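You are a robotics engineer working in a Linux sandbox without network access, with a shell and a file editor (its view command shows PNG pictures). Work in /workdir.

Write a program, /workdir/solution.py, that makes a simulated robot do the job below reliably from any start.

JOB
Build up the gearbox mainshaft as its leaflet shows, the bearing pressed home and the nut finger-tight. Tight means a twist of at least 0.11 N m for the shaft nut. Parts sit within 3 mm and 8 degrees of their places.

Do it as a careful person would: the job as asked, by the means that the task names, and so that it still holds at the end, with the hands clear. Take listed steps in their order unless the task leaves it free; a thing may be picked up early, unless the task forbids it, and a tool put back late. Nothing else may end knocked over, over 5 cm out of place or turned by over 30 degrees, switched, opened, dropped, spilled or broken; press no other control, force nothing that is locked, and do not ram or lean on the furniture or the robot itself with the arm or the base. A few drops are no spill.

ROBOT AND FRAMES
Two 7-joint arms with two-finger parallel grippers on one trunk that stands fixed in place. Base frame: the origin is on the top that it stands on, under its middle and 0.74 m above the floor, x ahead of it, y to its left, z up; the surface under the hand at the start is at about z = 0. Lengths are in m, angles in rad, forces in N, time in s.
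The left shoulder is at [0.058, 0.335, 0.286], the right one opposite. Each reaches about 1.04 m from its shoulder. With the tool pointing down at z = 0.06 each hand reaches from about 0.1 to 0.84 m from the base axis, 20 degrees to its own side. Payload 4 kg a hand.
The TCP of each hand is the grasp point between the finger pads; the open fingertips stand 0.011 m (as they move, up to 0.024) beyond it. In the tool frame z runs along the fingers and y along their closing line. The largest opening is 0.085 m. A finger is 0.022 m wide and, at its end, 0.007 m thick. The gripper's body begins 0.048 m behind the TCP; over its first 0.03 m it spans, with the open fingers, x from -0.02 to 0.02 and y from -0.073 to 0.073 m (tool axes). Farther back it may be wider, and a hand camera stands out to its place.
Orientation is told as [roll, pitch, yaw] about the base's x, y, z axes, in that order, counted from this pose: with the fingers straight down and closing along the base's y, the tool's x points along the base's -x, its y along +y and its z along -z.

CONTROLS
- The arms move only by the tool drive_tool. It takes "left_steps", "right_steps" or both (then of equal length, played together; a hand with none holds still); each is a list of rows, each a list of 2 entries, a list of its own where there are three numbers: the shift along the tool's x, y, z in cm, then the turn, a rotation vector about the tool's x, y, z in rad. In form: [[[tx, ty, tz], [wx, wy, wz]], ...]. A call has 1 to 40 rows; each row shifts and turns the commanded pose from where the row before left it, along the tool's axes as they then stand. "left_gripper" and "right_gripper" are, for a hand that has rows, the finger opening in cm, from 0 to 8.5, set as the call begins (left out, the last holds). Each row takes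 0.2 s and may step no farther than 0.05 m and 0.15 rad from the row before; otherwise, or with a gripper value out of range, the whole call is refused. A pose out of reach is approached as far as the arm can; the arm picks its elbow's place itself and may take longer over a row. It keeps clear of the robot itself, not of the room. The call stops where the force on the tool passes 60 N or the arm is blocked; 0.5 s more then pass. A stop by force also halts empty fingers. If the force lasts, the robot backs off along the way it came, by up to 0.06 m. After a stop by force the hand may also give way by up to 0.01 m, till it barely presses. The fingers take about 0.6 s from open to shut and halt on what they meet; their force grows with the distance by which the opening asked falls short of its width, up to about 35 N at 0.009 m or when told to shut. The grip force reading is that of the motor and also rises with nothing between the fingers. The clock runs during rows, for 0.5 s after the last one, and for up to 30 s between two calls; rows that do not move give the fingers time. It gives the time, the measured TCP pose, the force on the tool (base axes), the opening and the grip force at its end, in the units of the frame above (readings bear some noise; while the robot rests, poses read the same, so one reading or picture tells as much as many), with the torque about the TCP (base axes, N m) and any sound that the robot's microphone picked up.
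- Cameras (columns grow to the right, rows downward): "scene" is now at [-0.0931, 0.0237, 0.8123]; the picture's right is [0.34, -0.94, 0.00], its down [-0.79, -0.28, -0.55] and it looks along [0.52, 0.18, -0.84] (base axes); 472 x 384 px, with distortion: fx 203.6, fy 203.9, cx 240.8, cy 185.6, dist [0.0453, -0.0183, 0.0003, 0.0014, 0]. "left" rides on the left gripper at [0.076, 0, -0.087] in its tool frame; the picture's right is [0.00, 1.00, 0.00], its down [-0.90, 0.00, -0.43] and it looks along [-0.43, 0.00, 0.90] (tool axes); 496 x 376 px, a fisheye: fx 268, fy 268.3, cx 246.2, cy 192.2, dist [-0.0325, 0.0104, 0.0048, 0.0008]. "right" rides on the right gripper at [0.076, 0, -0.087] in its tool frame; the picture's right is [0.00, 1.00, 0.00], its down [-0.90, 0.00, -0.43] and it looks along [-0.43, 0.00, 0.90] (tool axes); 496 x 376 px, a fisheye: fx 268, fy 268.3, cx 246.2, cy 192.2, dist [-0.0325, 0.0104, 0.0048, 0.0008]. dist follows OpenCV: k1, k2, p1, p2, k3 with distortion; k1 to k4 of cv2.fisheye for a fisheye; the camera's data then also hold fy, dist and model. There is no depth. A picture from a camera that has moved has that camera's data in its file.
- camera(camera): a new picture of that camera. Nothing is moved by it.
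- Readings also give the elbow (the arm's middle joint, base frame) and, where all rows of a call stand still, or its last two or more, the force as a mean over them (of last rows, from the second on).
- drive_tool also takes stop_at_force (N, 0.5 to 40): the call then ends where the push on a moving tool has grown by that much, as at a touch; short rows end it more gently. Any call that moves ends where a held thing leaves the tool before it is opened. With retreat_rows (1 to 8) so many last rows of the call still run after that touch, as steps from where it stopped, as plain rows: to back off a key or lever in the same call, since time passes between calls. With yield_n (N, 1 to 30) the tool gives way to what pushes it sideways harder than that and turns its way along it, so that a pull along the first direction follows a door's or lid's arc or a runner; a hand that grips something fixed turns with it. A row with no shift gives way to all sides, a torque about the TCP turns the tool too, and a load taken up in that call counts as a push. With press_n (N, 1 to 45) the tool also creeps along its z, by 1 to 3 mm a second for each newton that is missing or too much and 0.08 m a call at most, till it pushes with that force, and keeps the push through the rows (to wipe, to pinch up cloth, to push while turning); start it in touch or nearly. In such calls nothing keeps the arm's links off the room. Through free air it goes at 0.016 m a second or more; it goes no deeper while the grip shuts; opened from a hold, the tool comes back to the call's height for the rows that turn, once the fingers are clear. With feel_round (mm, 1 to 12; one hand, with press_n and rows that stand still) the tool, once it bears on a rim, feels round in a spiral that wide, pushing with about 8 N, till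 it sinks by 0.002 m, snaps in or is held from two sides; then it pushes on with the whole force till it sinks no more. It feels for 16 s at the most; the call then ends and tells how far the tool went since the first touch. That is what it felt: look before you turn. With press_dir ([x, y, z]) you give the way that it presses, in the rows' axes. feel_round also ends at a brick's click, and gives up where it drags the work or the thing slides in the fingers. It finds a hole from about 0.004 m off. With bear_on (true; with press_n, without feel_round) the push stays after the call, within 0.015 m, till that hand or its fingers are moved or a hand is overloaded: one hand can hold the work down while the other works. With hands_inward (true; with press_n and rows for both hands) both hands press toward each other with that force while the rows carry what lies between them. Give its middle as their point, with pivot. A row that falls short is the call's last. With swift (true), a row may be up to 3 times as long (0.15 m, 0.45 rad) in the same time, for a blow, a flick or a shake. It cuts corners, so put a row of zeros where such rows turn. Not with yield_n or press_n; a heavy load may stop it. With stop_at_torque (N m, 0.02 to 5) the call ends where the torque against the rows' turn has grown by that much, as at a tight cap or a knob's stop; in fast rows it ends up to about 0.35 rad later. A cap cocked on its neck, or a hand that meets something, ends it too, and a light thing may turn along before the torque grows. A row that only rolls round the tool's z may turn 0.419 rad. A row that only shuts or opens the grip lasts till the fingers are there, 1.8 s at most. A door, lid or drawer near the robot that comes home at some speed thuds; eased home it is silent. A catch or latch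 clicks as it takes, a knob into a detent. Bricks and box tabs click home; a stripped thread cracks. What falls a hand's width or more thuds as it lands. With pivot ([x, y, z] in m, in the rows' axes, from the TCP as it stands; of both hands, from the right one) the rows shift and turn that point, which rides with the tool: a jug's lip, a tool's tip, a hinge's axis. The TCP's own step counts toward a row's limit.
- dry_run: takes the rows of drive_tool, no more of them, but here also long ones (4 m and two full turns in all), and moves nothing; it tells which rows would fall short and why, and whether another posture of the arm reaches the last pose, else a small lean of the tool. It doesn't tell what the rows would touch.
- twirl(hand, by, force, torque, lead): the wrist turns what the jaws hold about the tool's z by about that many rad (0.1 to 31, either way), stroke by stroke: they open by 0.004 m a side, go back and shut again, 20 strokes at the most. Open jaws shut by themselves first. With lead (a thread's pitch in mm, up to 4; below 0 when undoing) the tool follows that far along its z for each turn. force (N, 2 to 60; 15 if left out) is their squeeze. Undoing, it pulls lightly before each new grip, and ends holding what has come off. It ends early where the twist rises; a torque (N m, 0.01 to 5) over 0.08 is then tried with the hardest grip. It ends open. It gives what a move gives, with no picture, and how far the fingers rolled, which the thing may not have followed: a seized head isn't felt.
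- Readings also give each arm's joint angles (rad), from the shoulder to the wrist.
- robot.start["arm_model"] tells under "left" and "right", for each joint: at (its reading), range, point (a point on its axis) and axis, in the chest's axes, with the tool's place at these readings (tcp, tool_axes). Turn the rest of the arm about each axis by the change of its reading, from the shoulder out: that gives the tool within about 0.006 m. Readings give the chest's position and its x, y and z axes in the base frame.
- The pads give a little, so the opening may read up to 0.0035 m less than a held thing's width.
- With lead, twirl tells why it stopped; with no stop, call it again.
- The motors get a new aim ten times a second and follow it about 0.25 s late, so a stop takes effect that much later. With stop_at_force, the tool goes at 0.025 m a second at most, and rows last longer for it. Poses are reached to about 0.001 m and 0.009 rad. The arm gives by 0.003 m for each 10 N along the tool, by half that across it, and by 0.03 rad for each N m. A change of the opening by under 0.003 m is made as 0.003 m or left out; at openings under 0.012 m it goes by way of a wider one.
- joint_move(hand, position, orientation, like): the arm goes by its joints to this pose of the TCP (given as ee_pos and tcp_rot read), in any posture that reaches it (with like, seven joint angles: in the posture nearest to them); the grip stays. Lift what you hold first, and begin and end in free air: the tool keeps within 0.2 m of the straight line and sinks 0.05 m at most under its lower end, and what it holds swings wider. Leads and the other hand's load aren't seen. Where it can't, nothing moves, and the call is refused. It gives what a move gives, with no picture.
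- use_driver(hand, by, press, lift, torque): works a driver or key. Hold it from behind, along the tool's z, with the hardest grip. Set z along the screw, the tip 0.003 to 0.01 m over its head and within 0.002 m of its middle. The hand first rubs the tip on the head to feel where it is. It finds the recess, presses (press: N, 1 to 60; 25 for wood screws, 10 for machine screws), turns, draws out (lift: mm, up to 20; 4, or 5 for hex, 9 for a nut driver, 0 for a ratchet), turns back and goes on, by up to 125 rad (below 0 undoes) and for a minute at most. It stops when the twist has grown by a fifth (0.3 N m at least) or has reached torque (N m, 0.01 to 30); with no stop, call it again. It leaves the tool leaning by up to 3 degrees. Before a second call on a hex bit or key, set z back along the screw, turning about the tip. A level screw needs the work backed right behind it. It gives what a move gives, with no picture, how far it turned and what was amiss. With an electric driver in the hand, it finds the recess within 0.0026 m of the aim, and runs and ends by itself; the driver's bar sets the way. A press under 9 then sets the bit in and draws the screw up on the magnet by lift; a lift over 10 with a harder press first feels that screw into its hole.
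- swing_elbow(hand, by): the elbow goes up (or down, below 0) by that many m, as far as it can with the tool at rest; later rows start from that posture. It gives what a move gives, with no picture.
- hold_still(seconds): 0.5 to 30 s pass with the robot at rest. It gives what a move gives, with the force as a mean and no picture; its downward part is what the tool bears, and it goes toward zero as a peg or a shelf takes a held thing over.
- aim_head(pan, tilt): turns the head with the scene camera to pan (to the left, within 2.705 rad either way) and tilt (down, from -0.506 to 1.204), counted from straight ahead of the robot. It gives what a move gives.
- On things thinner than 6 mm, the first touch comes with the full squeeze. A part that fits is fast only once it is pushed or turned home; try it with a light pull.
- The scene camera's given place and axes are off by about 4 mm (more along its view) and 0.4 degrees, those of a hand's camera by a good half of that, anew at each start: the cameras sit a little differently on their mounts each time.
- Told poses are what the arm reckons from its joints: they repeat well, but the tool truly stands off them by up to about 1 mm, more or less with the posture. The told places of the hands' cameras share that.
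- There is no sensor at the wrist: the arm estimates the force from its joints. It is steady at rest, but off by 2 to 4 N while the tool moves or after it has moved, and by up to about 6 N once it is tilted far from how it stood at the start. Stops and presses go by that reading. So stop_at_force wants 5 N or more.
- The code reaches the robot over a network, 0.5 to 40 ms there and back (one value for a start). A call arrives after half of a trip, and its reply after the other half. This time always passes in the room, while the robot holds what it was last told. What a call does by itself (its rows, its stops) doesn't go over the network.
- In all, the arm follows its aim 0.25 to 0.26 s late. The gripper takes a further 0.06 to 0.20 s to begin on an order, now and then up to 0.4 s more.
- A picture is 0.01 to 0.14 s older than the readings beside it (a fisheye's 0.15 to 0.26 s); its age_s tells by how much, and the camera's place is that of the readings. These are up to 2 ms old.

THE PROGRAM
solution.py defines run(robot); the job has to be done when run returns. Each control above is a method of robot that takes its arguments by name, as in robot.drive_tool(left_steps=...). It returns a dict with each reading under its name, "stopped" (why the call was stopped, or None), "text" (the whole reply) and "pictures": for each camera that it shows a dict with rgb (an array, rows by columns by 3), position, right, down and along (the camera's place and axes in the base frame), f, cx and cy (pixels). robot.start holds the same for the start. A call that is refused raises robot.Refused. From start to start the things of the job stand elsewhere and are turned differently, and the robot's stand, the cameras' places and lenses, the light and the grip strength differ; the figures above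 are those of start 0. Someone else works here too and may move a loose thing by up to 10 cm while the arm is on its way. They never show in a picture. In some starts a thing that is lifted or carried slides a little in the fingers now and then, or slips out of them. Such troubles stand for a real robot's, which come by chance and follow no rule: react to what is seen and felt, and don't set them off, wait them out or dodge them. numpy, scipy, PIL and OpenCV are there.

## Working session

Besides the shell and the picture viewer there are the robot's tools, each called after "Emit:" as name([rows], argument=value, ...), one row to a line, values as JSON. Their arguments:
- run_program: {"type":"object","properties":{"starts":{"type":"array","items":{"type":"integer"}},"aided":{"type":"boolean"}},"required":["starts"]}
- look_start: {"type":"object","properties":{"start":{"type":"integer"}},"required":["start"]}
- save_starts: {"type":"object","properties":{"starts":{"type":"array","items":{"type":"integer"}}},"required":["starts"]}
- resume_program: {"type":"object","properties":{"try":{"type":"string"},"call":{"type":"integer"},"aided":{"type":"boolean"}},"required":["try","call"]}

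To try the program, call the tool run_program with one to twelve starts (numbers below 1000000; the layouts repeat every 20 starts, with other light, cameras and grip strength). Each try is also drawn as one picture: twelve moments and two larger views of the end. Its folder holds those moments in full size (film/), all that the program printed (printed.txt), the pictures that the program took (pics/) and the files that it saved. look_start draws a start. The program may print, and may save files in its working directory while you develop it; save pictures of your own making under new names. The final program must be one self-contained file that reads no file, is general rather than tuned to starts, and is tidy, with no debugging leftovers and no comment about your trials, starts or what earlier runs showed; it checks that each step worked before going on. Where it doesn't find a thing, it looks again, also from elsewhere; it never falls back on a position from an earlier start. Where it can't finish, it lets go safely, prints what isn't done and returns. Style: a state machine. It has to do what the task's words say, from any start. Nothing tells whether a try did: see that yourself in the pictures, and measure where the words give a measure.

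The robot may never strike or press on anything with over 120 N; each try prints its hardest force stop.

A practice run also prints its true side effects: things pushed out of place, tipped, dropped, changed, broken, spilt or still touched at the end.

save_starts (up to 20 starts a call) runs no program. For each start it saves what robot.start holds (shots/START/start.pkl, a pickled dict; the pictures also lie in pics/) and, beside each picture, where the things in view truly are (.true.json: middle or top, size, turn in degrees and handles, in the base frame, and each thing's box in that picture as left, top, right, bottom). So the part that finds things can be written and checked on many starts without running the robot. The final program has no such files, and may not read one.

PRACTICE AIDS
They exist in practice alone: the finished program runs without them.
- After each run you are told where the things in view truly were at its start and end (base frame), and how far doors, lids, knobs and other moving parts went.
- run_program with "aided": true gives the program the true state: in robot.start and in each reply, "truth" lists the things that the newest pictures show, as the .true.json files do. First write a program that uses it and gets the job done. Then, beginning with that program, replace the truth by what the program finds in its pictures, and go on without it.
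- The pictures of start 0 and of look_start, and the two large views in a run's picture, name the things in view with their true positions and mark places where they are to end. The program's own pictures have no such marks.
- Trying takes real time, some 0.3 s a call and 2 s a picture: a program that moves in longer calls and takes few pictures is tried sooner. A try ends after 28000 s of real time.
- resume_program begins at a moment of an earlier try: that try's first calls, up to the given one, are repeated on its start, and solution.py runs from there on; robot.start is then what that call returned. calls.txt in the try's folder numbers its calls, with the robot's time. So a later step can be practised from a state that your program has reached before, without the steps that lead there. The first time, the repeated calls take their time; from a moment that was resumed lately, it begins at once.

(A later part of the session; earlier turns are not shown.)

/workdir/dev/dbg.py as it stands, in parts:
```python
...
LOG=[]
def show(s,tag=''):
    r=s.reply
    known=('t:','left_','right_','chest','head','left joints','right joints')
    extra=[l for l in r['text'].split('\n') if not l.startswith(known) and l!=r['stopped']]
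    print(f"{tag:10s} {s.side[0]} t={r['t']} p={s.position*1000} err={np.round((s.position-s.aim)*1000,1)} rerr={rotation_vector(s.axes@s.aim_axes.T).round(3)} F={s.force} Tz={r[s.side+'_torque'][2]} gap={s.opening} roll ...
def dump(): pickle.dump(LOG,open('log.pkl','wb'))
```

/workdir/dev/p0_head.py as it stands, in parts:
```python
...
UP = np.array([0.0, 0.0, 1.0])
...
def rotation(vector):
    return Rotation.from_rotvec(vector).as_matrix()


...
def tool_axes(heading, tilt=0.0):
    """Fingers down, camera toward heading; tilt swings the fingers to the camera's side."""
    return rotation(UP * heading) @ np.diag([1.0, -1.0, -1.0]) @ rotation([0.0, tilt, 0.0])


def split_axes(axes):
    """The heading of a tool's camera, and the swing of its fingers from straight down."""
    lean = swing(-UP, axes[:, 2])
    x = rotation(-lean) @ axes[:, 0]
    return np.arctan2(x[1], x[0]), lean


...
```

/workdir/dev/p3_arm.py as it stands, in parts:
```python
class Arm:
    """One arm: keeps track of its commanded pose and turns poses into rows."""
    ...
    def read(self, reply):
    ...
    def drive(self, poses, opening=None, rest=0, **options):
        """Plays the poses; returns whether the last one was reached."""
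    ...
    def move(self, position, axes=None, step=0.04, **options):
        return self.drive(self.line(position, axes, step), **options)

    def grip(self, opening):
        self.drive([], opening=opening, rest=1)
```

Emit:
run_program(starts=[2], aided=true)

```text
start 2: the program ran to its end; ended at 450 s after 277 calls; force stops 0; side effects: ms nut is still touched; picture: runs/008_start2/film.png
truly, at the start (base frame, m): thrust collar middle [0.385, 0.229, 0.015], turned -98.0 degrees; bronze bush middle [0.511, -0.203, 0.008], turned -94.0 degrees; large golden gear middle [0.354, 0.137, 0.019], turned -69.0 degrees; thrust collar middle [0.46, 0.173, 0.022], turned -90.0 degrees; double sliding gear middle [0.287, -0.192, 0.029], turned 77.0 degrees; thrust collar middle [0.361, -0.222, 0.015], turned -69.0 degrees; bronze bush middle [0.47, -0.07, 0.02], turned 97.0 degrees; black gear middle [0.384, -0.125, 0.019], turned -128.0 degrees; small splined gear middle [0.52, 0.115, 0.007], turned -9.0 degrees; thrust collar middle [0.46, -0.235, 0.022], turned -90.0 degrees; seal sleeve middle [0.268, 0.149, 0.017], turned -53.0 degrees; ball bearing middle [0.11, 0.052, 0.006], turned 126.0 degrees; shaft nut middle [0.484, 0.046, 0.018], turned -50.0 degrees; spark plug middle [0.487, 0.342, 0.048], turned -90.0 degrees; gearbox mainshaft middle [0.365, 0.0, 0.104], turned -90.0 degrees; carrier nut middle [0.41, 0.33, 0.006], turned -90.0 degrees
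truly, at the end (base frame, m): large golden gear middle [0.365, 0.0, 0.071], turned -153.0 degrees; double sliding gear middle [0.365, 0.0, 0.102], turned 149.0 degrees; black gear middle [0.366, -0.001, 0.132], turned -38.0 degrees; small splined gear middle [0.365, 0.0, 0.147], turned 153.0 degrees; seal sleeve middle [0.365, 0.0, 0.178], turned -143.0 degrees; ball bearing middle [0.365, 0.0, 0.167], turned 127.0 degrees; shaft nut middle [0.363, 0.0, 0.207], turned 60.0 degrees; gearbox mainshaft middle [0.365, 0.0, 0.104], turned -90.0 degrees; new armature middle [0.44, -0.426, 0.06], turned -90.0 degrees; burnt armature middle [0.44, -0.354, 0.06], turned -90.0 degrees; mainshaft leaflet middle [0.657, 0.003, 0.133], turned -90.0 degrees; end cover middle [0.295, -0.36, 0.014], turned -90.0 degrees; brush plate middle [0.295, -0.455, 0.006], turned -90.0 degrees; armature stand middle [0.44, -0.39, 0.015], turned -90.0 degrees; starter case middle [0.355, -0.585, 0.071], turned -90.0 degrees; carrier nut middle [0.355, 0.33, 0.006], turned -90.0 degrees
,0 l t=424.4 p=[366.8   0.2 205.5] err=[-0.6  0.2 -0. ] rerr=[ 0.     0.004 -0.003] F=[-0.1 -0.7 -1.6] Tz=-0.02 gap=0.0228 roll=1.01 stopped in row 8 (left hand): the force on the tool changed by as much as was asked; the commanded pose now lies on the row's line, as far along as the tool got 
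   foot at 0.18079964923732003
     true try seal sleeve [0.366, 0.0, 0.186] -143.0 0 [0.181, 0.191]
     true try gearbox mainshaft [0.365, 0.0, 0.104] -90.0 0 [0.012, 0.196]
try3.0,0,0 l t=428.3 p=[367.4   0.1 205.5] err=[-1.   0.1 -0. ] rerr=[ 0.     0.004 -0.006] F=[-1.8  0.  -0.1] Tz=0.15 gap=0.0228 roll=1.01 stopped in row 8 (left hand): the force on the tool changed by as much as was asked; the commanded pose now lies on the row's line, as far along as the tool got 
   foot at 0.18079964923732003
     true try seal sleeve [0.366, 0.0, 0.186] -143.0 1 [0.181, 0.191]
     true try gearbox mainshaft [0.365, 0.0, 0.104] -90.0 0 [0.012, 0.196]
try0,1.5,0 l t=432.2 p=[365.8   0.6 197.4] err=[ 0.4 -0.9  1.2] rerr=[-0.004  0.    -0.004] F=[ 2.7 -2.1  0.7] Tz=0.14 gap=0.0228 roll=1.01  
   foot at 0.17269964923732004
     true try seal sleeve [0.365, 0.0, 0.178] -143.0 0 [0.173, 0.183]
     true try gearbox mainshaft [0.365, 0.0, 0.104] -90.0 0 [0.012, 0.196]
down       l t=436.7 p=[365.6   0.1 197.4] err=[0.2 0.1 0. ] rerr=[ 0.     0.002 -0.005] F=[ 0.2 -1.   1.6] Tz=0.14 gap=0.0228 roll=1.01 stopped in row 8 (left hand): the force on the tool changed by as much as was asked; the commanded pose now lies on the row's line, as far along as the tool got 
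   foot at 0.17269964923732004
open       l t=437.8 p=[364.7   0.3 197.3] err=[-0.7  0.3 -0.1] rerr=[ 0.     0.002 -0.005] F=[-0.4 -0.4 -0.4] Tz=0.11 gap=0.0347 roll=1.01  
     true end seal sleeve [0.365, 0.0, 0.178] -143.0 0 [0.173, 0.183]
     true end gearbox mainshaft [0.365, 0.0, 0.104] -90.0 0 [0.012, 0.196]
===== shaft nut [0.484, 0.046, 0.018] -50.0 0
hover      l t=443.3 p=[483.   45.8  76.2] err=[-1.  -0.2 -0.9] rerr=[ 0.003  0.002 -0.005] F=[ 0.1 -0.6  0. ] Tz=0.06 gap=0.0376 roll=-0.82  
grip       l t=445.7 p=[484.3  46.8  37.1] err=[ 0.3  0.8 -0. ] rerr=[-0.     0.002 -0.002] F=[ 0.3 -0.5 -0.9] Tz=0.02 gap=0.0221 roll=-0.79  
over       l t=450.4 p=[363.9   0.1 226.6] err=[-0.2  0.1 -0.5] rerr=[ 0.    -0.004  0.001] F=[-1.4  0.7 -2.6] Tz=0.1 gap=0.0221 roll=1.00  
     true over shaft nut [0.363, 0.0, 0.207] 60.0 0 [0.202, 0.213]
     true over gearbox mainshaft [0.365, 0.0, 0.104] -90.0 0 [0.012, 0.196]
```

```bash
cd /workdir; d=$(ls -d runs/* | tail -1); cut -c1-220 $d/printed.txt | sed 's/stopped in row/STOP/; s/(.* hand): the force on the tool.*//' | grep -v "mainshaft \[0.365, -\?0.0, 0.104\] -90.0 0"
```

```text
park       l t=8.4 p=[300.3 580.6 332.2] err=[0.3 0.6 2.2] rerr=[-0.003 -0.002 -0.004] F=[ 0.6 -0.7 -1. ] Tz=0.0 gap=0.0851 roll=1.34  
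park       r t=11.7 p=[ 319.5 -420.2  330.1] err=[-0.5 -0.2  0.1] rerr=[ 0.001 -0.004  0.001] F=[ 2.2 -0.2 -2.2] Tz=-0.28 gap=0.0851 roll=1.53  
===== thrust collar [0.385, 0.229, 0.015] -98.0 0
hover      l t=15.8 p=[383.7 228.1  78.5] err=[-1.3 -0.9  2.1] rerr=[ 0.002  0.002 -0.003] F=[ 0.4 -0.9  0.8] Tz=0.1 gap=0.0485 roll=1.98  
grip       l t=18.7 p=[384.7 229.1  37. ] err=[-0.3  0.1  0.6] rerr=[ 0.001  0.001 -0.002] F=[-0.1  0.1 -0.2] Tz=0.07 gap=0.0317 roll=1.99  
over       l t=23.0 p=[364.3   0.1 227.6] err=[-0.8  0.1  0.6] rerr=[-0.002 -0.002 -0.002] F=[ 0.  -1.3 -0.2] Tz=0.09 gap=0.0317 roll=1.04  
     true over thrust collar [0.364, 0.0, 0.206] 172.0 0 [0.203, 0.209]
try1.0,0,0 l t=27.0 p=[365.4   0.3 175.7] err=[-0.7  0.3  0.7] rerr=[-0. -0.  0.] F=[-0.9  0.3 -0.1] Tz=0.01 gap=0.0317 roll=1.09  
   foot at 0.15070089871336553
     true try thrust collar [0.365, 0.0, 0.154] 172.0 0 [0.151, 0.157]
try2.0,0,0 l t=32.8 p=[365.8   0.3 175.8] err=[-1.3  0.3  0.8] rerr=[ 0.     0.002 -0.001] F=[-2.1  0.5  1.3] Tz=0.01 gap=0.0317 roll=1.08  
   foot at 0.15080089871336555
     true try thrust collar [0.366, 0.0, 0.154] 172.0 0 [0.151, 0.157]
try3.0,0,0 l t=38.4 p=[367.8  -0.6 185.4] err=[-0.3 -0.6 -0. ] rerr=[-0.001 -0.     0.   ] F=[-0.8  0.1 -0.9] Tz=0.0 gap=0.0317 roll=1.08 STOP 14 
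   foot at 0.16040089871336555
     true try thrust collar [0.368, 0.0, 0.164] 171.0 8 [0.158, 0.169]
try0,1.5,0 l t=44.0 p=[365.2   0.7 176. ] err=[ 0.1 -0.8  1. ] rerr=[-0.005 -0.002 -0.001] F=[ 0.2 -2.1  1.5] Tz=0.04 gap=0.0317 roll=1.08  
   foot at 0.15100089871336553
     true try thrust collar [0.365, 0.001, 0.154] 171.0 8 [0.149, 0.159]
down       l t=50.7 p=[365.1   0.2 152.8] err=[-0.   0.2  0.8] rerr=[-0.002  0.    -0.   ] F=[-0.1  0.  -0.6] Tz=0.1 gap=0.0317 roll=1.11  
   foot at 0.12780089871336553
open       l t=51.8 p=[365.   -0.1 153.9] err=[-0.1 -0.1  1.9] rerr=[-0.002  0.    -0.   ] F=[ 0.   0.  -0.5] Tz=0.05 gap=0.0446 roll=1.11  
     true end thrust collar [0.365, 0.0, 0.061] 163.0 0 [0.058, 0.064]
===== bronze bush [0.511, -0.203, 0.008] -94.0 0
hover      r t=61.5 p=[ 510.3 -202.2   66.7] err=[-0.7  0.8 -0.2] rerr=[-0.002 -0.005  0.005] F=[ 0.9 -0.4 -0.6] Tz=-0.05 gap=0.0422 roll=1.93  
grip       r t=63.9 p=[ 510.1 -203.9   36. ] err=[-0.9 -0.9  9.1] rerr=[-0.007  0.01   0.001] F=[-3.2 -1.8 18. ] Tz=-0.02 gap=0.0251 roll=1.92  
over       r t=69.2 p=[364.    0.1 237.5] err=[-1.   0.1 -0.5] rerr=[0.    0.    0.005] F=[ 0.8 -0.9 -1.6] Tz=-0.17 gap=0.0251 roll=-0.75  
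     true over bronze bush [0.361, 0.0, 0.21] 135.0 1 [0.202, 0.218]
try1.0,0,0 r t=73.2 p=[366.9   0.6 186.8] err=[0.9 0.6 0.8] rerr=[ 0.004 -0.007 -0.004] F=[4.9 2.2 0.4] Tz=-0.2 gap=0.0251 roll=-0.74  
   foot at 0.15081617832912503
     true try bronze bush [0.364, 0.0, 0.159] 134.0 1 [0.151, 0.167]
try2.0,0,0 r t=78.9 p=[367.2   0.5 187. ] err=[0.2 0.5 1. ] rerr=[-0.    -0.004 -0.002] F=[2.2 1.1 0.1] Tz=0.0 gap=0.0251 roll=-0.75  
   foot at 0.15101617832912503
     true try bronze bush [0.364, 0.0, 0.159] 135.0 1 [0.151, 0.167]
try3.0,0,0 r t=84.7 p=[367.4   0.4 186.9] err=[-0.6  0.4  0.9] rerr=[-0.002  0.002 -0.002] F=[ 1.9 -0.1 -1.1] Tz=-0.15 gap=0.0251 roll=-0.75  
   foot at 0.15091617832912504
     true try bronze bush [0.365, 0.0, 0.159] 135.0 1 [0.151, 0.167]
try0,1.5,0 r t=90.3 p=[365.1   1.2 195.7] err=[ 0.1 -0.3 -0. ] rerr=[-0.002  0.    -0.002] F=[ 1.4  0.4 -1.8] Tz=-0.13 gap=0.0251 roll=-0.76 STOP 14 
   foot at 0.15971617832912505
     true try bronze bush [0.362, 0.001, 0.168] 135.0 2 [0.16, 0.176]
down       r t=97.4 p=[366.8   0.5 154.6] err=[1.8 0.5 2.6] rerr=[-0.    -0.007 -0.004] F=[ 3.8 -0.2 -0.6] Tz=-0.01 gap=0.0251 roll=-0.76  
   foot at 0.11861617832912502
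open       r t=99.0 p=[366.8   0.5 154.4] err=[1.8 0.5 2.4] rerr=[-0.    -0.007 -0.004] F=[-0.9 -0.1 -2. ] Tz=-0.03 gap=0.0383 roll=-0.76  
     true end bronze bush [0.365, 0.001, 0.072] 136.0 0 [0.064, 0.079]
===== large golden gear [0.354, 0.137, 0.019] -69.0 0
hover      l t=109.0 p=[352.4 136.7  75.3] err=[-1.6 -0.3  2. ] rerr=[-0.005  0.    -0.007] F=[-0.2 -1.1 -0.3] Tz=-0.1 gap=0.0742 roll=2.39  
grip       l t=112.2 p=[353.2 136.   34.3] err=[-0.8 -1.   1. ] rerr=[-0.003 -0.002 -0.004] F=[ 0.8 -0.4 -0.2] Tz=0.0 gap=0.0578 roll=2.42  
over       l t=116.7 p=[362.1  -1.7 226. ] err=[-1.8 -1.7  1.7] rerr=[-0.002 -0.002 -0.002] F=[-1.1 -0.7 -2. ] Tz=0.0 gap=0.0578 roll=1.12  
     true over large golden gear [0.363, -0.001, 0.211] -158.0 0 [0.203, 0.218]
down       l t=121.7 p=[362.9   0.3 152.8] err=[-1.   0.3  0.8] rerr=[-0.002 -0.     0.   ] F=[ 0.6  0.1 -2. ] Tz=0.06 gap=0.0578 roll=1.19  
   foot at 0.13050376645234163
open       l t=122.8 p=[362.9   0.2 152.8] err=[-1.   0.2  0.8] rerr=[-0.002 -0.002  0.   ] F=[ 0.5  0.  -0.5] Tz=0.05 gap=0.0703 roll=1.19  
     true end large golden gear [0.365, 0.0, 0.071] -154.0 0 [0.064, 0.078]
===== thrust collar [0.46, 0.173, 0.022] -90.0 0
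hover      l t=129.4 p=[458.9 172.5  83.9] err=[-1.1 -0.5  0.5] rerr=[-0.    -0.003 -0.002] F=[ 0.  -0.2 -1.3] Tz=0.12 gap=0.0485 roll=-1.12  
grip       l t=131.8 p=[459.5 173.4  44.3] err=[-0.5  0.4  0.9] rerr=[-0.    -0.001 -0.001] F=[-0.4 -1.1  0.2] Tz=0.11 gap=0.0307 roll=-1.07  
over       l t=137.1 p=[364.7  -0.5 227.8] err=[-0.3 -0.5  0.5] rerr=[ 0.002 -0.    -0.006] F=[ 0.3  0.4 -0.3] Tz=0.13 gap=0.0307 roll=1.11  
     true over thrust collar [0.363, 0.0, 0.205] 45.0 0 [0.202, 0.208]
down       l t=142.2 p=[365.8   0.1 151.8] err=[ 0.8  0.1 -0.2] rerr=[ 0.002 -0.001  0.004] F=[-0.7  0.3 -0.2] Tz=0.05 gap=0.0307 roll=1.18  
   foot at 0.1264986842783934
open       l t=143.3 p=[365.8   0.1 151.8] err=[ 0.8  0.1 -0.2] rerr=[ 0.002 -0.001  0.004] F=[-0.7  0.4  0. ] Tz=0.05 gap=0.0439 roll=1.18  
     true end thrust collar [0.364, 0.0, 0.082] 45.0 0 [0.079, 0.085]
===== double sliding gear [0.287, -0.192, 0.029] 77.0 0
hover      r t=154.8 p=[ 285.8 -191.6   96.5] err=[-1.2  0.4  0.4] rerr=[-0.002  0.004 -0.004] F=[ 0.8  0.2 -2.3] Tz=-0.27 gap=0.0591 roll=-2.25  
grip       r t=157.2 p=[ 286.6 -192.2   56.9] err=[-0.4 -0.2  0.8] rerr=[-0.001  0.    -0.002] F=[0.8 1.5 0.1] Tz=-0.13 gap=0.0403 roll=-2.28  
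over       r t=161.2 p=[364.7  -0.1 247.7] err=[-0.6 -0.   0.8] rerr=[0.004 0.001 0.004] F=[-0.3 -0.3 -2.7] Tz=-0.15 gap=0.0403 roll=-1.29  
     true over double sliding gear [0.365, 0.0, 0.22] 150.0 0 [0.202, 0.237]
try1.0,0,0 r t=165.2 p=[365.8  -0.5 195.7] err=[-0.5 -0.4  0.8] rerr=[0.002 0.001 0.002] F=[ 0.5  0.2 -3.8] Tz=-0.24 gap=0.0403 roll=-1.31  
   foot at 0.1508013811080333
     true try double sliding gear [0.366, 0.0, 0.168] 150.0 2 [0.15, 0.185]
try2.0,0,0 r t=170.9 p=[366.6   0.1 196.3] err=[-0.7  0.2  1.4] rerr=[-0.003  0.001  0.001] F=[-2.5  0.6 -4.2] Tz=-0.09 gap=0.0403 roll=-1.31  
   foot at 0.15140138110803328
     true try double sliding gear [0.366, 0.0, 0.168] 149.0 3 [0.15, 0.186]
try3.0,0,0 r t=176.6 p=[366.4   0.3 197. ] err=[-1.9  0.4  2.1] rerr=[-0.004  0.003  0.003] F=[-1.9  0.8 -0.3] Tz=-0.08 gap=0.0403 roll=-1.31  
   foot at 0.15210138110803328
     true try double sliding gear [0.366, 0.0, 0.169] 149.0 4 [0.15, 0.188]
try0,1.5,0 r t=182.4 p=[365.7   0.5 196.9] err=[ 0.4 -0.9  2. ] rerr=[-0.008 -0.003  0.   ] F=[ 3.6 -1.5 -1.9] Tz=0.04 gap=0.0403 roll=-1.32  
   foot at 0.15200138110803327
     true try double sliding gear [0.365, 0.0, 0.169] 149.0 2 [0.151, 0.187]
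try0,0,4   r t=188.1 p=[365.8   0.1 197.2] err=[0.5 0.2 2.3] rerr=[-0.002 -0.001 -0.003] F=[ 1.4  1.6 -4.1] Tz=-0.18 gap=0.0403 roll=-1.26  
   foot at 0.15230138110803326
     true try double sliding gear [0.365, 0.0, 0.169] 152.0 2 [0.151, 0.187]
try0,0,8   r t=194.2 p=[365.9  -0.1 201.1] err=[ 0.6 -0.   0. ] rerr=[-0.003 -0.002 -0.002] F=[ 0.1  1.4 -3. ] Tz=-0.11 gap=0.0403 roll=-1.19 STOP 14 
   foot at 0.15620138110803328
     true try double sliding gear [0.365, 0.0, 0.173] 157.0 2 [0.155, 0.191]
try0,0,14  r t=199.9 p=[366.3   0.2 202.6] err=[1.  0.3 0. ] rerr=[-0.003 -0.002 -0.005] F=[ 0.8 -0.5 -2.9] Tz=-0.05 gap=0.0403 roll=-1.09 STOP 14 
   foot at 0.15770138110803328
     true try double sliding gear [0.366, 0.0, 0.175] 162.0 2 [0.157, 0.192]
down       r t=207.6 p=[365.2   0.1 150.9] err=[-0.1  0.2 -1.1] rerr=[-0.002 -0.001 -0.002] F=[-0.6  3.6 -2.8] Tz=-0.16 gap=0.0403 roll=-1.33  
   foot at 0.10600138110803328
open       r t=208.7 p=[365.3  -0.4 150.7] err=[ 0.  -0.3 -1.3] rerr=[-0.002 -0.001 -0.002] F=[ 0.4 -0.5 -1.2] Tz=-0.13 gap=0.0548 roll=-1.33  
     true end double sliding gear [0.365, 0.0, 0.102] 149.0 0 [0.085, 0.119]
===== thrust collar [0.361, -0.222, 0.015] -69.0 0
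hover      r t=213.8 p=[ 360.2 -222.3   75.1] err=[-0.8 -0.3 -1.3] rerr=[ 0.     0.005 -0.004] F=[ 1.3  0.2 -1.6] Tz=-0.18 gap=0.0479 roll=-1.96  
grip       r t=216.2 p=[ 361.4 -222.1   36.5] err=[ 0.4 -0.1  0.1] rerr=[-0.    -0.005  0.   ] F=[-0.1  1.1 -0.1] Tz=-0.19 gap=0.0317 roll=-2.01  
over       r t=220.5 p=[364.6   0.8 226. ] err=[-0.5  0.8 -0.5] rerr=[-0.002 -0.003 -0.002] F=[-0.9  0.8 -1.1] Tz=-0.09 gap=0.0317 roll=-1.02  
     true over thrust collar [0.365, 0.0, 0.205] 21.0 0 [0.202, 0.208]
down       r t=225.6 p=[365.2  -0.  152.3] err=[ 0.1 -0.   0.3] rerr=[-0.002 -0.003 -0.004] F=[ 0.1  0.2 -2.5] Tz=-0.38 gap=0.0317 roll=-1.06  
   foot at 0.12780131078507817
open       r t=226.7 p=[365.1  -0.  152.3] err=[ 0.  -0.   0.3] rerr=[-0.002 -0.003 -0.004] F=[ 0.2 -0.2 -2.1] Tz=-0.39 gap=0.0446 roll=-1.06  
     true end thrust collar [0.365, 0.0, 0.122] 18.0 0 [0.119, 0.125]
===== bronze bush [0.47, -0.07, 0.02] 97.0 0
hover      r t=233.1 p=[470.5 -70.1  79.6] err=[ 0.5 -0.1  0.7] rerr=[-0.004 -0.004  0.003] F=[-0.9  0.7 -0.5] Tz=-0.19 gap=0.0413 roll=1.17  
grip       r t=235.3 p=[469.9 -70.2  39.8] err=[-0.1 -0.2  0.9] rerr=[-0.002 -0.002 -0.   ] F=[ 0.7  0.8 -0.2] Tz=-0.12 gap=0.0257 roll=1.13  
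over       r t=240.6 p=[364.9   0.6 229.7] err=[ 0.1  0.6 -0.1] rerr=[0.    0.    0.004] F=[ 0.5  1.3 -0.7] Tz=0.08 gap=0.0257 roll=-1.01  
     true over bronze bush [0.366, 0.0, 0.21] -38.0 0 [0.202, 0.217]
down       r t=245.8 p=[364.1  -0.1 154.5] err=[-0.7 -0.1  1.2] rerr=[ 0.002  0.002 -0.006] F=[-2.   0.3 -0.2] Tz=-0.13 gap=0.0257 roll=-1.06  
   foot at 0.12670069956787836
open       r t=246.9 p=[365.   -0.1 153.7] err=[ 0.2 -0.1  0.4] rerr=[ 0.002  0.003 -0.006] F=[ 1.8  0.1 -1.2] Tz=-0.3 gap=0.0383 roll=-1.06  
     true end bronze bush [0.365, 0.0, 0.132] -41.0 0 [0.125, 0.14]
===== black gear [0.384, -0.125, 0.019] -128.0 0
hover      r t=252.7 p=[ 383.4 -125.2   75.2] err=[-0.6 -0.2  0.4] rerr=[0.005 0.002 0.   ] F=[1.2 0.7 0.3] Tz=-0.32 gap=0.0677 roll=-2.19  
grip       r t=255.1 p=[ 383.9 -125.6   35.5] err=[-0.1 -0.6  0.7] rerr=[0.002 0.001 0.   ] F=[ 0.6  0.6 -0.9] Tz=-0.29 gap=0.0515 roll=-2.20  
over       r t=259.4 p=[365.9   0.9 226.1] err=[0.4 0.9 0.6] rerr=[ 0.005  0.002 -0.002] F=[ 1.6 -0.5 -1.8] Tz=-0.21 gap=0.0515 roll=-1.00  
     true over black gear [0.365, 0.001, 0.21] -38.0 0 [0.202, 0.217]
down       r t=264.5 p=[366.1  -0.2 151.8] err=[ 0.6 -0.2 -0.2] rerr=[-0.001 -0.004 -0.006] F=[-1.4  0.1 -2.4] Tz=-0.28 gap=0.0515 roll=-1.07  
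   foot at 0.1282975411134532
open       r t=265.6 p=[366.2  -0.2 151.8] err=[ 0.7 -0.2 -0.2] rerr=[-0.001 -0.004 -0.006] F=[-1.5 -0.1 -0.9] Tz=-0.27 gap=0.0627 roll=-1.07  
     true end black gear [0.366, -0.001, 0.132] -38.0 0 [0.125, 0.139]
===== small splined gear [0.52, 0.115, 0.007] -9.0 0
hover      l t=279.4 p=[519.  115.   64.8] err=[-1.  0.  0.] rerr=[-0.002  0.005  0.004] F=[-1.1 -0.7 -1.1] Tz=-0.1 gap=0.0541 roll=-1.37  
grip       l t=282.3 p=[519.8 116.   33.7] err=[-0.2  1.   8.9] rerr=[ 0.01   0.009 -0.003] F=[-3.4  5.1 16.9] Tz=-0.07 gap=0.0373 roll=-1.36  
over       l t=288.2 p=[364.5   0.2 235.8] err=[-0.   0.4  0.1] rerr=[-0.003  0.001 -0.001] F=[-0.6 -0.6 -0.4] Tz=-0.04 gap=0.0373 roll=1.33  
     true over small splined gear [0.364, 0.001, 0.209] 152.0 1 [0.201, 0.216]
try1.0,0,0 l t=292.2 p=[365.6  -0.1 184.2] err=[0.1 0.1 0.5] rerr=[-0.004  0.001 -0.003] F=[-0.4  0.2 -0.5] Tz=0.06 gap=0.0373 roll=1.35  
   foot at 0.15051413112062043
     true try small splined gear [0.365, 0.0, 0.157] 152.0 1 [0.15, 0.164]
try2.0,0,0 l t=298.0 p=[365.9  -0.1 184.1] err=[-0.6  0.1  0.4] rerr=[-0.003  0.003 -0.003] F=[-3.2  0.3  0.9] Tz=0.02 gap=0.0373 roll=1.35  
   foot at 0.15041413112062044
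     true try small splined gear [0.365, 0.0, 0.157] 152.0 1 [0.15, 0.165]
try3.0,0,0 l t=303.7 p=[366.3  -0.  185. ] err=[-1.2  0.2  1.3] rerr=[ 0.006  0.005 -0.005] F=[-4.7 -0.2  0.5] Tz=0.06 gap=0.0373 roll=1.35  
   foot at 0.15131413112062042
     true try small splined gear [0.365, 0.0, 0.158] 152.0 5 [0.149, 0.167]
try0,1.5,0 l t=309.4 p=[365.6   0.4 185.8] err=[ 1.1 -0.9  2.1] rerr=[ 0.001 -0.007 -0.003] F=[ 2.3 -2.3  0.8] Tz=0.02 gap=0.0373 roll=1.36  
   foot at 0.15211413112062042
     true try small splined gear [0.365, 0.0, 0.159] 152.0 5 [0.15, 0.168]
try0,0,4   l t=315.4 p=[366.1   0.  189.8] err=[1.6 0.2 0. ] rerr=[ 0.003 -0.002 -0.   ] F=[ 0.1 -0.3  1. ] Tz=0.07 gap=0.0373 roll=1.43 STOP 14 
   foot at 0.15611413112062042
     true try small splined gear [0.365, 0.0, 0.163] 156.0 4 [0.154, 0.172]
try0,0,8   l t=320.9 p=[366.3  -0.1 191. ] err=[1.8 0.1 0. ] rerr=[ 0.003 -0.001  0.   ] F=[1.  0.2 1.2] Tz=-0.03 gap=0.0373 roll=1.49 STOP 14 
   foot at 0.15731413112062043
     true try small splined gear [0.366, 0.0, 0.164] 160.0 4 [0.155, 0.173]
try0,0,14  l t=326.4 p=[366.1   0.1 192. ] err=[1.6 0.3 0. ] rerr=[ 0.002 -0.002 -0.004] F=[ 1.5 -0.9 -0.1] Tz=0.16 gap=0.0373 roll=1.58 STOP 14 
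   foot at 0.15831413112062043
     true try small splined gear [0.366, 0.0, 0.165] 166.0 3 [0.157, 0.173]
down       l t=332.6 p=[365.3  -0.2 175.2] err=[0.8 0.  1. ] rerr=[ 0.003 -0.002  0.002] F=[ 1.5 -0.3  1.7] Tz=-0.01 gap=0.0373 roll=1.36  
   foot at 0.14151413112062042
open       l t=333.7 p=[364.7  -0.1 174.7] err=[0.2 0.1 0.5] rerr=[ 0.003 -0.002 -0.   ] F=[ 0.1  0.  -0.4] Tz=0.03 gap=0.0502 roll=1.36  
     true end small splined gear [0.365, 0.0, 0.147] 153.0 0 [0.14, 0.154]
===== thrust collar [0.46, -0.235, 0.022] -90.0 0
hover      r t=342.9 p=[ 460.7 -233.9   84.2] err=[0.7 1.1 0.8] rerr=[ 0.001 -0.004  0.003] F=[ 0.2  0.5 -1.3] Tz=-0.07 gap=0.0479 roll=1.76  
grip       r t=345.3 p=[ 460.6 -234.9   44.5] err=[0.6 0.1 1.1] rerr=[ 0.001 -0.001  0.001] F=[-0.4  0.8 -1.4] Tz=-0.32 gap=0.0307 roll=1.71  
over       r t=350.6 p=[364.8   0.8 228.7] err=[0.2 0.8 1.2] rerr=[-0.    -0.003 -0.   ] F=[-0.1 -1.1 -0.6] Tz=-0.16 gap=0.0307 roll=-0.90  
     true over thrust collar [0.366, 0.001, 0.206] 135.0 0 [0.203, 0.21]
down       r t=354.2 p=[364.3   0.2 179.3] err=[-0.3  0.2 -0.7] rerr=[ 0.    -0.003  0.002] F=[ 0.8  1.  -0.9] Tz=-0.21 gap=0.0307 roll=-0.91  
   foot at 0.15380196461171608
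open       r t=355.5 p=[364.3   0.2 179.3] err=[-0.3  0.2 -0.7] rerr=[ 0.    -0.002  0.002] F=[ 0.8  1.1 -0.8] Tz=-0.21 gap=0.0439 roll=-0.91  
     true end thrust collar [0.365, 0.0, 0.157] 135.0 0 [0.154, 0.16]
===== ball bearing [0.11, 0.052, 0.006] 126.0 0
hover      l t=365.6 p=[110.   52.4  63.5] err=[0.  0.4 0.3] rerr=[ 0.005  0.003 -0.002] F=[-0.8  0.1  0.3] Tz=0.04 gap=0.0581 roll=1.85  
grip       l t=368.1 p=[110.6  52.   22.8] err=[ 0.6  0.  -0.4] rerr=[-0.001 -0.001 -0.001] F=[-1.   0.3 -0.3] Tz=0.03 gap=0.0416 roll=1.94  
over       l t=371.5 p=[365.8   1.2 225.5] err=[0.2 1.2 0.7] rerr=[-0.002 -0.003  0.   ] F=[ 0.2  0.2 -0.8] Tz=-0.08 gap=0.0416 roll=1.01  
     true over ball bearing [0.365, 0.001, 0.208] 126.0 0 [0.203, 0.214]
try1.0,0,0 l t=375.2 p=[366.4   0.1 185.6] err=[-0.2  0.1 -0. ] rerr=[-0.004 -0.003  0.   ] F=[-0.4 -0.6  1.5] Tz=0.03 gap=0.0416 roll=1.05 STOP 11 
   foot at 0.162800047511167
     true try ball bearing [0.365, 0.0, 0.168] 126.0 0 [0.163, 0.174]
try2.0,0,0 l t=379.2 p=[366.8  -0.  203.6] err=[-0.8 -0.  -0. ] rerr=[-0.004 -0.003  0.   ] F=[-0.2 -0.5 -1.6] Tz=0.01 gap=0.0416 roll=1.03 STOP 7 
   foot at 0.18080004751116702
     true try ball bearing [0.366, 0.0, 0.186] 126.0 1 [0.18, 0.192]
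try3.0,0,0 l t=383.0 p=[368.    0.  204.8] err=[-0.6 -0.  -0. ] rerr=[-0.002 -0.003  0.   ] F=[-0.9 -0.3  0.7] Tz=-0.05 gap=0.0416 roll=1.02 STOP 7 
   foot at 0.18200004751116702
     true try ball bearing [0.367, 0.0, 0.188] 127.0 1 [0.181, 0.194]
try0,1.5,0 l t=386.6 p=[365.4   1.5 205.1] err=[-0.2 -0.  -0. ] rerr=[-0.004 -0.003  0.   ] F=[ 0.8 -0.9 -0.2] Tz=0.0 gap=0.0416 roll=1.02 STOP 7 
   foot at 0.18230004751116702
     true try ball bearing [0.364, 0.001, 0.188] 127.0 1 [0.182, 0.194]
down       l t=391.2 p=[365.9   0.1 185.7] err=[0.3 0.1 0. ] rerr=[-0.002 -0.003  0.   ] F=[-0.2 -0.8  0.6] Tz=0.04 gap=0.0416 roll=1.03 STOP 11 
   foot at 0.16290004751116702
open       l t=392.3 p=[365.9   0.1 185.7] err=[0.3 0.1 0. ] rerr=[-0.002 -0.003  0.   ] F=[-0.1 -1.   0.1] Tz=0.04 gap=0.0535 roll=1.03  
touch      l t=395.9 p=[364.6   0.6 197.9] err=[-0.4  0.6  0. ] rerr=[-0.002 -0.003  0.   ] F=[-1.1 -0.2  0.1] Tz=-0.01 gap=0.0188 roll=1.03 STOP 6 
press10    l t=398.2 p=[364.9   0.1 197.8] err=[-0.1  0.1 -0. ] rerr=[-0.002 -0.005  0.   ] F=[-2.6  1.9  9.4] Tz=0.03 gap=0.0188 roll=1.03  
     true press ball bearing [0.365, 0.0, 0.168] 127.0 0 [0.163, 0.174]
press20    l t=400.5 p=[365.1  -0.2 197.5] err=[ 0.1 -0.2  0. ] rerr=[-0.002 -0.007  0.   ] F=[-4.5  4.4 19. ] Tz=0.03 gap=0.0195 roll=1.03  
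     true press ball bearing [0.365, 0.0, 0.168] 127.0 1 [0.162, 0.174]
press30    l t=403.5 p=[365.1  -1.  196.7] err=[ 0.1 -1.   0. ] rerr=[-0.002 -0.004 -0.   ] F=[-5.8  4.9 32.3] Tz=-0.1 gap=0.0172 roll=1.03  ['heard: snap']
     true press ball bearing [0.365, 0.0, 0.167] 127.0 0 [0.162, 0.173]
press40    l t=405.8 p=[365.2  -1.5 196.7] err=[ 0.2 -1.5  0. ] rerr=[-0.002 -0.005  0.   ] F=[-6.7  4.9 39.3] Tz=0.04 gap=0.0182 roll=1.03  
     true press ball bearing [0.365, 0.0, 0.167] 127.0 0 [0.162, 0.173]
     true end ball bearing [0.365, 0.0, 0.167] 127.0 0 [0.162, 0.173]
===== seal sleeve [0.268, 0.149, 0.017] -53.0 0
hover      l t=410.7 p=[268.  149.5  77.2] err=[0.  0.5 0.1] rerr=[-0.     0.006  0.002] F=[ 0.1 -0.6  0.4] Tz=0.04 gap=0.0396 roll=2.42  
grip       l t=413.2 p=[267.8 149.4  36.7] err=[-0.2  0.4 -0.4] rerr=[ 0.    -0.005 -0.001] F=[ 0.1  0.1 -0.4] Tz=0.05 gap=0.0228 roll=2.45  
over       l t=417.5 p=[364.8  -0.5 227.2] err=[-0.6 -0.5  0.5] rerr=[-0.002 -0.007  0.003] F=[ 0.  -0.3 -0.9] Tz=0.06 gap=0.0228 roll=1.01  
     true over seal sleeve [0.364, -0.001, 0.207] -142.0 0 [0.202, 0.213]
try1.0,0,0 l t=420.3 p=[365.9   0.3 197.3] err=[-0.5  0.3  1.1] rerr=[-0.002  0.002 -0.006] F=[0.  0.  3.4] Tz=0.1 gap=0.0228 roll=1.01  
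   foot at 0.17259964923732005
     true try seal sleeve [0.365, 0.0, 0.178] -143.0 0 [0.173, 0.183]
try2.0,0,0 l t=424.4 p=[366.8   0.2 205.5] err=[-0.6  0.2 -0. ] rerr=[ 0.     0.004 -0.003] F=[-0.1 -0.7 -1.6] Tz=-0.02 gap=0.0228 roll=1.01 STOP 8 
   foot at 0.18079964923732003
     true try seal sleeve [0.366, 0.0, 0.186] -143.0 0 [0.181, 0.191]
try3.0,0,0 l t=428.3 p=[367.4   0.1 205.5] err=[-1.   0.1 -0. ] rerr=[ 0.     0.004 -0.006] F=[-1.8  0.  -0.1] Tz=0.15 gap=0.0228 roll=1.01 STOP 8 
   foot at 0.18079964923732003
     true try seal sleeve [0.366, 0.0, 0.186] -143.0 1 [0.181, 0.191]
try0,1.5,0 l t=432.2 p=[365.8   0.6 197.4] err=[ 0.4 -0.9  1.2] rerr=[-0.004  0.    -0.004] F=[ 2.7 -2.1  0.7] Tz=0.14 gap=0.0228 roll=1.01  
   foot at 0.17269964923732004
     true try seal sleeve [0.365, 0.0, 0.178] -143.0 0 [0.173, 0.183]
down       l t=436.7 p=[365.6   0.1 197.4] err=[0.2 0.1 0. ] rerr=[ 0.     0.002 -0.005] F=[ 0.2 -1.   1.6] Tz=0.14 gap=0.0228 roll=1.01 STOP 8 
   foot at 0.17269964923732004
open       l t=437.8 p=[364.7   0.3 197.3] err=[-0.7  0.3 -0.1] rerr=[ 0.     0.002 -0.005] F=[-0.4 -0.4 -0.4] Tz=0.11 gap=0.0347 roll=1.01  
     true end seal sleeve [0.365, 0.0, 0.178] -143.0 0 [0.173, 0.183]
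===== shaft nut [0.484, 0.046, 0.018] -50.0 0
hover      l t=443.3 p=[483.   45.8  76.2] err=[-1.  -0.2 -0.9] rerr=[ 0.003  0.002 -0.005] F=[ 0.1 -0.6  0. ] Tz=0.06 gap=0.0376 roll=-0.82  
grip       l t=445.7 p=[484.3  46.8  37.1] err=[ 0.3  0.8 -0. ] rerr=[-0.     0.002 -0.002] F=[ 0.3 -0.5 -0.9] Tz=0.02 gap=0.0221 roll=-0.79  
over       l t=450.4 p=[363.9   0.1 226.6] err=[-0.2  0.1 -0.5] rerr=[ 0.    -0.004  0.001] F=[-1.4  0.7 -2.6] Tz=0.1 gap=0.0221 roll=1.00  
     true over shaft nut [0.363, 0.0, 0.207] 60.0 0 [0.202, 0.213]
```

```bash
cd /workdir; tail -2 runs/008_start2/calls.txt; cat > dev/t_nut.py <<'E'
S=np.array([0.365,0.0,0])
def stack(robot,A,tag,n=1):
    r=robot.camera(camera=A.side); LOG.append((tag,A.reply,r))
    L=[t for t in r['truth'] if np.hypot(t['centre'][0]-S[0],t['centre'][1]-S[1])<0.03]
    for t in sorted(L,key=lambda t:t['foot_top_z'][0])[-n:]+[t for t in L if t['name']=='gearbox mainshaft']: print('     true',tag,t['name'],t['centre'],t['yaw'],t['tilt'],t['foot_top_z'])
def run(robot):
    A=Arm(robot,'left')
    A.move(A.position+[0.0012,0,-0.002])
    A.move(np.r_[A.aim[:2],0.21],step=0.002,stop_at_force=6); show(A,'touch'); stack(robot,A,'touch')
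    A.drive([],rest=5,press_n=5); show(A,'press'); stack(robot,A,'press')
    for by,tq in ((3.14,None),(6.28,None),(6.28,None),(6.28,0.15),(20,0.15),(20,0.15)):
        kw={} if tq is None else {'torque':tq}
        A.read(robot.twirl(hand='left',by=by,lead=1.75,**kw)); show(A,'twirl'); stack(robot,A,'twirl')
    dump()
E
cat dev/p0_head.py dev/p3_arm.py dev/dbg.py dev/t_nut.py > solution.py
```

```text
276 450.4 s drive_tool
277 450.4 s camera
```

Emit:
resume_program(try="008_start2", call=276, aided=true)

```text
start 2: the program ran to its end; ended at 650 s after 17 calls; force stops 0; side effects: none; picture: runs/009_start2/film.png
truly, at the start (base frame, m): thrust collar middle [0.385, 0.229, 0.015], turned -98.0 degrees; bronze bush middle [0.511, -0.203, 0.008], turned -94.0 degrees; large golden gear middle [0.354, 0.137, 0.019], turned -69.0 degrees; thrust collar middle [0.46, 0.173, 0.022], turned -90.0 degrees; double sliding gear middle [0.287, -0.192, 0.029], turned 77.0 degrees; thrust collar middle [0.361, -0.222, 0.015], turned -69.0 degrees; bronze bush middle [0.47, -0.07, 0.02], turned 97.0 degrees; black gear middle [0.384, -0.125, 0.019], turned -128.0 degrees; small splined gear middle [0.52, 0.115, 0.007], turned -9.0 degrees; thrust collar middle [0.46, -0.235, 0.022], turned -90.0 degrees; seal sleeve middle [0.268, 0.149, 0.017], turned -53.0 degrees; ball bearing middle [0.11, 0.052, 0.006], turned 126.0 degrees; shaft nut middle [0.484, 0.046, 0.018], turned -50.0 degrees; spark plug middle [0.487, 0.342, 0.048], turned -90.0 degrees; gearbox mainshaft middle [0.365, 0.0, 0.104], turned -90.0 degrees; carrier nut middle [0.41, 0.33, 0.006], turned -90.0 degrees
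truly, at the end (base frame, m): large golden gear middle [0.365, 0.0, 0.071], turned -154.0 degrees; double sliding gear middle [0.365, 0.0, 0.102], turned 149.0 degrees; black gear middle [0.366, -0.001, 0.132], turned -38.0 degrees; small splined gear middle [0.365, 0.0, 0.147], turned 153.0 degrees; seal sleeve middle [0.365, 0.0, 0.178], turned 136.0 degrees; ball bearing middle [0.365, 0.0, 0.167], turned 126.0 degrees; shaft nut middle [0.365, 0.0, 0.189], turned 82.0 degrees; gearbox mainshaft middle [0.365, 0.0, 0.104], turned -90.0 degrees; new armature middle [0.44, -0.426, 0.06], turned -90.0 degrees; burnt armature middle [0.44, -0.354, 0.06], turned -90.0 degrees; mainshaft leaflet middle [0.657, 0.003, 0.133], turned -90.0 degrees; end cover middle [0.295, -0.36, 0.014], turned -90.0 degrees; brush plate middle [0.295, -0.455, 0.006], turned -90.0 degrees; armature stand middle [0.44, -0.39, 0.015], turned -90.0 degrees; starter case middle [0.355, -0.585, 0.071], turned -90.0 degrees; carrier nut middle [0.355, 0.33, 0.006], turned -90.0 degrees
h shaft nut [0.365, 0.0, 0.197] 60.0 0 [0.192, 0.203]
     true touch gearbox mainshaft [0.365, 0.0, 0.104] -90.0 0 [0.012, 0.196]
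press      l t=454.8 p=[365.4   0.1 217. ] err=[0.1 0.  0. ] rerr=[-0.002 -0.002  0.001] F=[0.8 1.4 6.5] Tz=0.1 gap=0.0221 roll=1.00  
     true press shaft nut [0.365, 0.0, 0.197] 60.0 0 [0.192, 0.203]
     true press gearbox mainshaft [0.365, 0.0, 0.104] -90.0 0 [0.012, 0.196]
twirl      l t=463.9 p=[365.    0.4 213.3] err=[-0.3  0.3 -3.7] rerr=[ 0.006  0.    -3.136] F=[-0.8 -0.3 -1.4] Tz=0.16 gap=0.034 roll=-1.80  ['fingers rolled: 3.142', 'strokes: 2']
     true twirl shaft nut [0.365, 0.0, 0.197] -120.0 0 [0.191, 0.202]
     true twirl gearbox mainshaft [0.365, 0.0, 0.104] -90.0 0 [0.012, 0.196]
twirl      l t=494.6 p=[365.3   0.2 211.6] err=[-0.   0.1 -5.4] rerr=[ 0.013 -0.003 -3.141] F=[-0.8  0.1 -0.9] Tz=0.03 gap=0.034 roll=-1.86  ['fingers rolled: 6.283', 'strokes: 3']
     true twirl shaft nut [0.365, 0.0, 0.195] -120.0 0 [0.19, 0.201]
     true twirl gearbox mainshaft [0.365, 0.0, 0.104] -90.0 0 [0.012, 0.196]
twirl      l t=525.9 p=[365.8   0.2 210.3] err=[ 0.5  0.1 -6.7] rerr=[ 0.008 -0.011 -3.136] F=[-0.4 -0.3 -1.7] Tz=0.05 gap=0.034 roll=-1.88  ['fingers rolled: 6.283', 'strokes: 3']
     true twirl shaft nut [0.365, 0.0, 0.194] -120.0 0 [0.188, 0.199]
     true twirl gearbox mainshaft [0.365, 0.0, 0.104] -90.0 0 [0.012, 0.196]
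twirl      l t=557.0 p=[365.9   0.3 208.9] err=[ 0.6  0.2 -8.1] rerr=[ 0.021 -0.03  -3.13 ] F=[-0.9 -0.3 -1.2] Tz=-0.02 gap=0.034 roll=-1.89  ['fingers rolled: 6.283', 'strokes: 3']
     true twirl shaft nut [0.365, 0.0, 0.192] -120.0 0 [0.187, 0.198]
     true twirl gearbox mainshaft [0.365, 0.0, 0.104] -90.0 0 [0.012, 0.196]
twirl      l t=626.4 p=[365.    0.6 205.5] err=[ -0.3   0.5 -11.5] rerr=[-0.003  0.037  2.842] F=[-1.  -0.4 -1. ] Tz=0.13 gap=0.0343 roll=-2.15  ['fingers rolled: 13.806', 'strokes: 6']
     true twirl shaft nut [0.365, 0.0, 0.189] 163.0 0 [0.183, 0.194]
     true twirl gearbox mainshaft [0.365, 0.0, 0.104] -90.0 0 [0.012, 0.196]
twirl      l t=650.2 p=[365.3   0.4 205.2] err=[ -0.    0.3 -11.8] rerr=[-0.017 -0.02  -1.691] F=[-0.7 -0.7 -0.3] Tz=0.01 gap=0.0343 roll=-0.66 the twist at the wrist rose to the torque asked for ['fingers rolled: 1.274', 'strokes: 3', 'stopped: the twist at the wrist rose to the torque asked for']
     true twirl shaft nut [0.365, 0.0, 0.189] 82.0 0 [0.183, 0.194]
     true twirl gearbox mainshaft [0.365, 0.0, 0.104] -90.0 0 [0.012, 0.196]
```

```bash
cd /workdir; d=$(ls -d runs/* | tail -1); head -c 2500 $d/printed.txt
```

```text
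touch      l t=453.1 p=[365.5   0.1 217. ] err=[ 0.2 -0.   0. ] rerr=[ 0.    -0.001  0.001] F=[-0.5  0.3  0.7] Tz=0.11 gap=0.0221 roll=1.00 stopped in row 7 (left hand): the force on the tool changed by as much as was asked; the commanded pose now lies on the row's line, as far along as the tool got 
     true touch shaft nut [0.365, 0.0, 0.197] 60.0 0 [0.192, 0.203]
     true touch gearbox mainshaft [0.365, 0.0, 0.104] -90.0 0 [0.012, 0.196]
press      l t=454.8 p=[365.4   0.1 217. ] err=[0.1 0.  0. ] rerr=[-0.002 -0.002  0.001] F=[0.8 1.4 6.5] Tz=0.1 gap=0.0221 roll=1.00  
     true press shaft nut [0.365, 0.0, 0.197] 60.0 0 [0.192, 0.203]
     true press gearbox mainshaft [0.365, 0.0, 0.104] -90.0 0 [0.012, 0.196]
twirl      l t=463.9 p=[365.    0.4 213.3] err=[-0.3  0.3 -3.7] rerr=[ 0.006  0.    -3.136] F=[-0.8 -0.3 -1.4] Tz=0.16 gap=0.034 roll=-1.80  ['fingers rolled: 3.142', 'strokes: 2']
     true twirl shaft nut [0.365, 0.0, 0.197] -120.0 0 [0.191, 0.202]
     true twirl gearbox mainshaft [0.365, 0.0, 0.104] -90.0 0 [0.012, 0.196]
twirl      l t=494.6 p=[365.3   0.2 211.6] err=[-0.   0.1 -5.4] rerr=[ 0.013 -0.003 -3.141] F=[-0.8  0.1 -0.9] Tz=0.03 gap=0.034 roll=-1.86  ['fingers rolled: 6.283', 'strokes: 3']
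     true twirl shaft nut [0.365, 0.0, 0.195] -120.0 0 [0.19, 0.201]
     true twirl gearbox mainshaft [0.365, 0.0, 0.104] -90.0 0 [0.012, 0.196]
twirl      l t=525.9 p=[365.8   0.2 210.3] err=[ 0.5  0.1 -6.7] rerr=[ 0.008 -0.011 -3.136] F=[-0.4 -0.3 -1.7] Tz=0.05 gap=0.034 roll=-1.88  ['fingers rolled: 6.283', 'strokes: 3']
     true twirl shaft nut [0.365, 0.0, 0.194] -120.0 0 [0.188, 0.199]
     true twirl gearbox mainshaft [0.365, 0.0, 0.104] -90.0 0 [0.012, 0.196]
twirl      l t=557.0 p=[365.9   0.3 208.9] err=[ 0.6  0.2 -8.1] rerr=[ 0.021 -0.03  -3.13 ] F=[-0.9 -0.3 -1.2] Tz=-0.02 gap=0.034 roll=-1.89  ['fingers rolled: 6.283', 'strokes: 3']
     true twirl shaft nut [0.365, 0.0, 0.192] -120.0 0 [0.187, 0.198]
     true twirl gearbox mainshaft [0.365, 0.0, 0.104] -90.0 0 [0.012, 0.196]
twirl      l t=626.4 p=[365.    0.6 205.5] err=[ -0.3   0.5 -11.5] rerr=[-0.003  0.037  2.842] F=[-1.  -0.4 -1. ] Tz=0.13 gap=0.0343 roll=-2.15  ['fingers rolled: 13.806', 'strokes: 6']
     true twirl shaft nut [0.365, 0.0, 0.189] 163.0 0 [0.183, 0.194]
     true twirl gearbox mainshaft [0.365, 0.0, 0.104] -90.0 0 [0.012, 0.196]
twirl      l t=650.2 p=[365.3   0.4 205.2] err=[ -0.    0.3 -11.8] rerr=[-0.017 -0.02  -1.691] F=[-0.7 -0.7 -0.3] Tz=0.01 gap=0.0
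```

```bash
cd /workdir; python3 - <<'E'
s=open('dev/t_nut.py').read()
s=s[:s.index("    A.drive([],rest=5")]+'''
    def roll(by,sink=0,step=0.41,**kw):
        n=int(np.ceil(abs(by)/step))
        poses=[(A.aim-UP*sink*i/n,A.aim_axes@rotation([0,0,by*i/n])) for i in range(1,n+1)]
        return A.drive(poses,**kw)
    A.aim_axes=tool_axes(split_axes(A.axes)[0])
    roll(np.pi); show(A,'first')
    total=np.pi
    for k in range(6):
        A.grip(0.034)
        roll(-5*np.pi/3); show(A,'back')
        A.move(A.aim-UP*(0.00125+(0.002 if k==0 else 0)),opening=0.0,rest=2); show(A,'grip')
        if k<3: roll(5*np.pi/3)
        else: roll(5*np.pi/3,stop_at_torque=0.15)
        show(A,'turn'); total+=5*np.pi/3
        stack(robot,A,'turn')
    A.grip(0.034); roll(-5*np.pi/3); A.grip(0.0)
    for k in range(22):
        roll(0.2 if k<8 else 0.12,rest=1); print(k,round(A.roll,3),A.reply['left_torque'],A.opening,[l for l in A.reply['text'].split('\\n') if 'heard' in l])
        if k%3==0: stack(robot,A,'turn')
        if abs(A.reply['left_torque'][2])>0.8: break
    stack(robot,A,'turn')
    A.grip(0.034); show(A,'open'); stack(robot,A,'turn')
    dump()
'''
open('dev/t_nut2.py','w').write(s)
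E
cat dev/p0_head.py dev/p3_arm.py dev/dbg.py dev/t_nut2.py > solution.py
```

```text
(no output)
```

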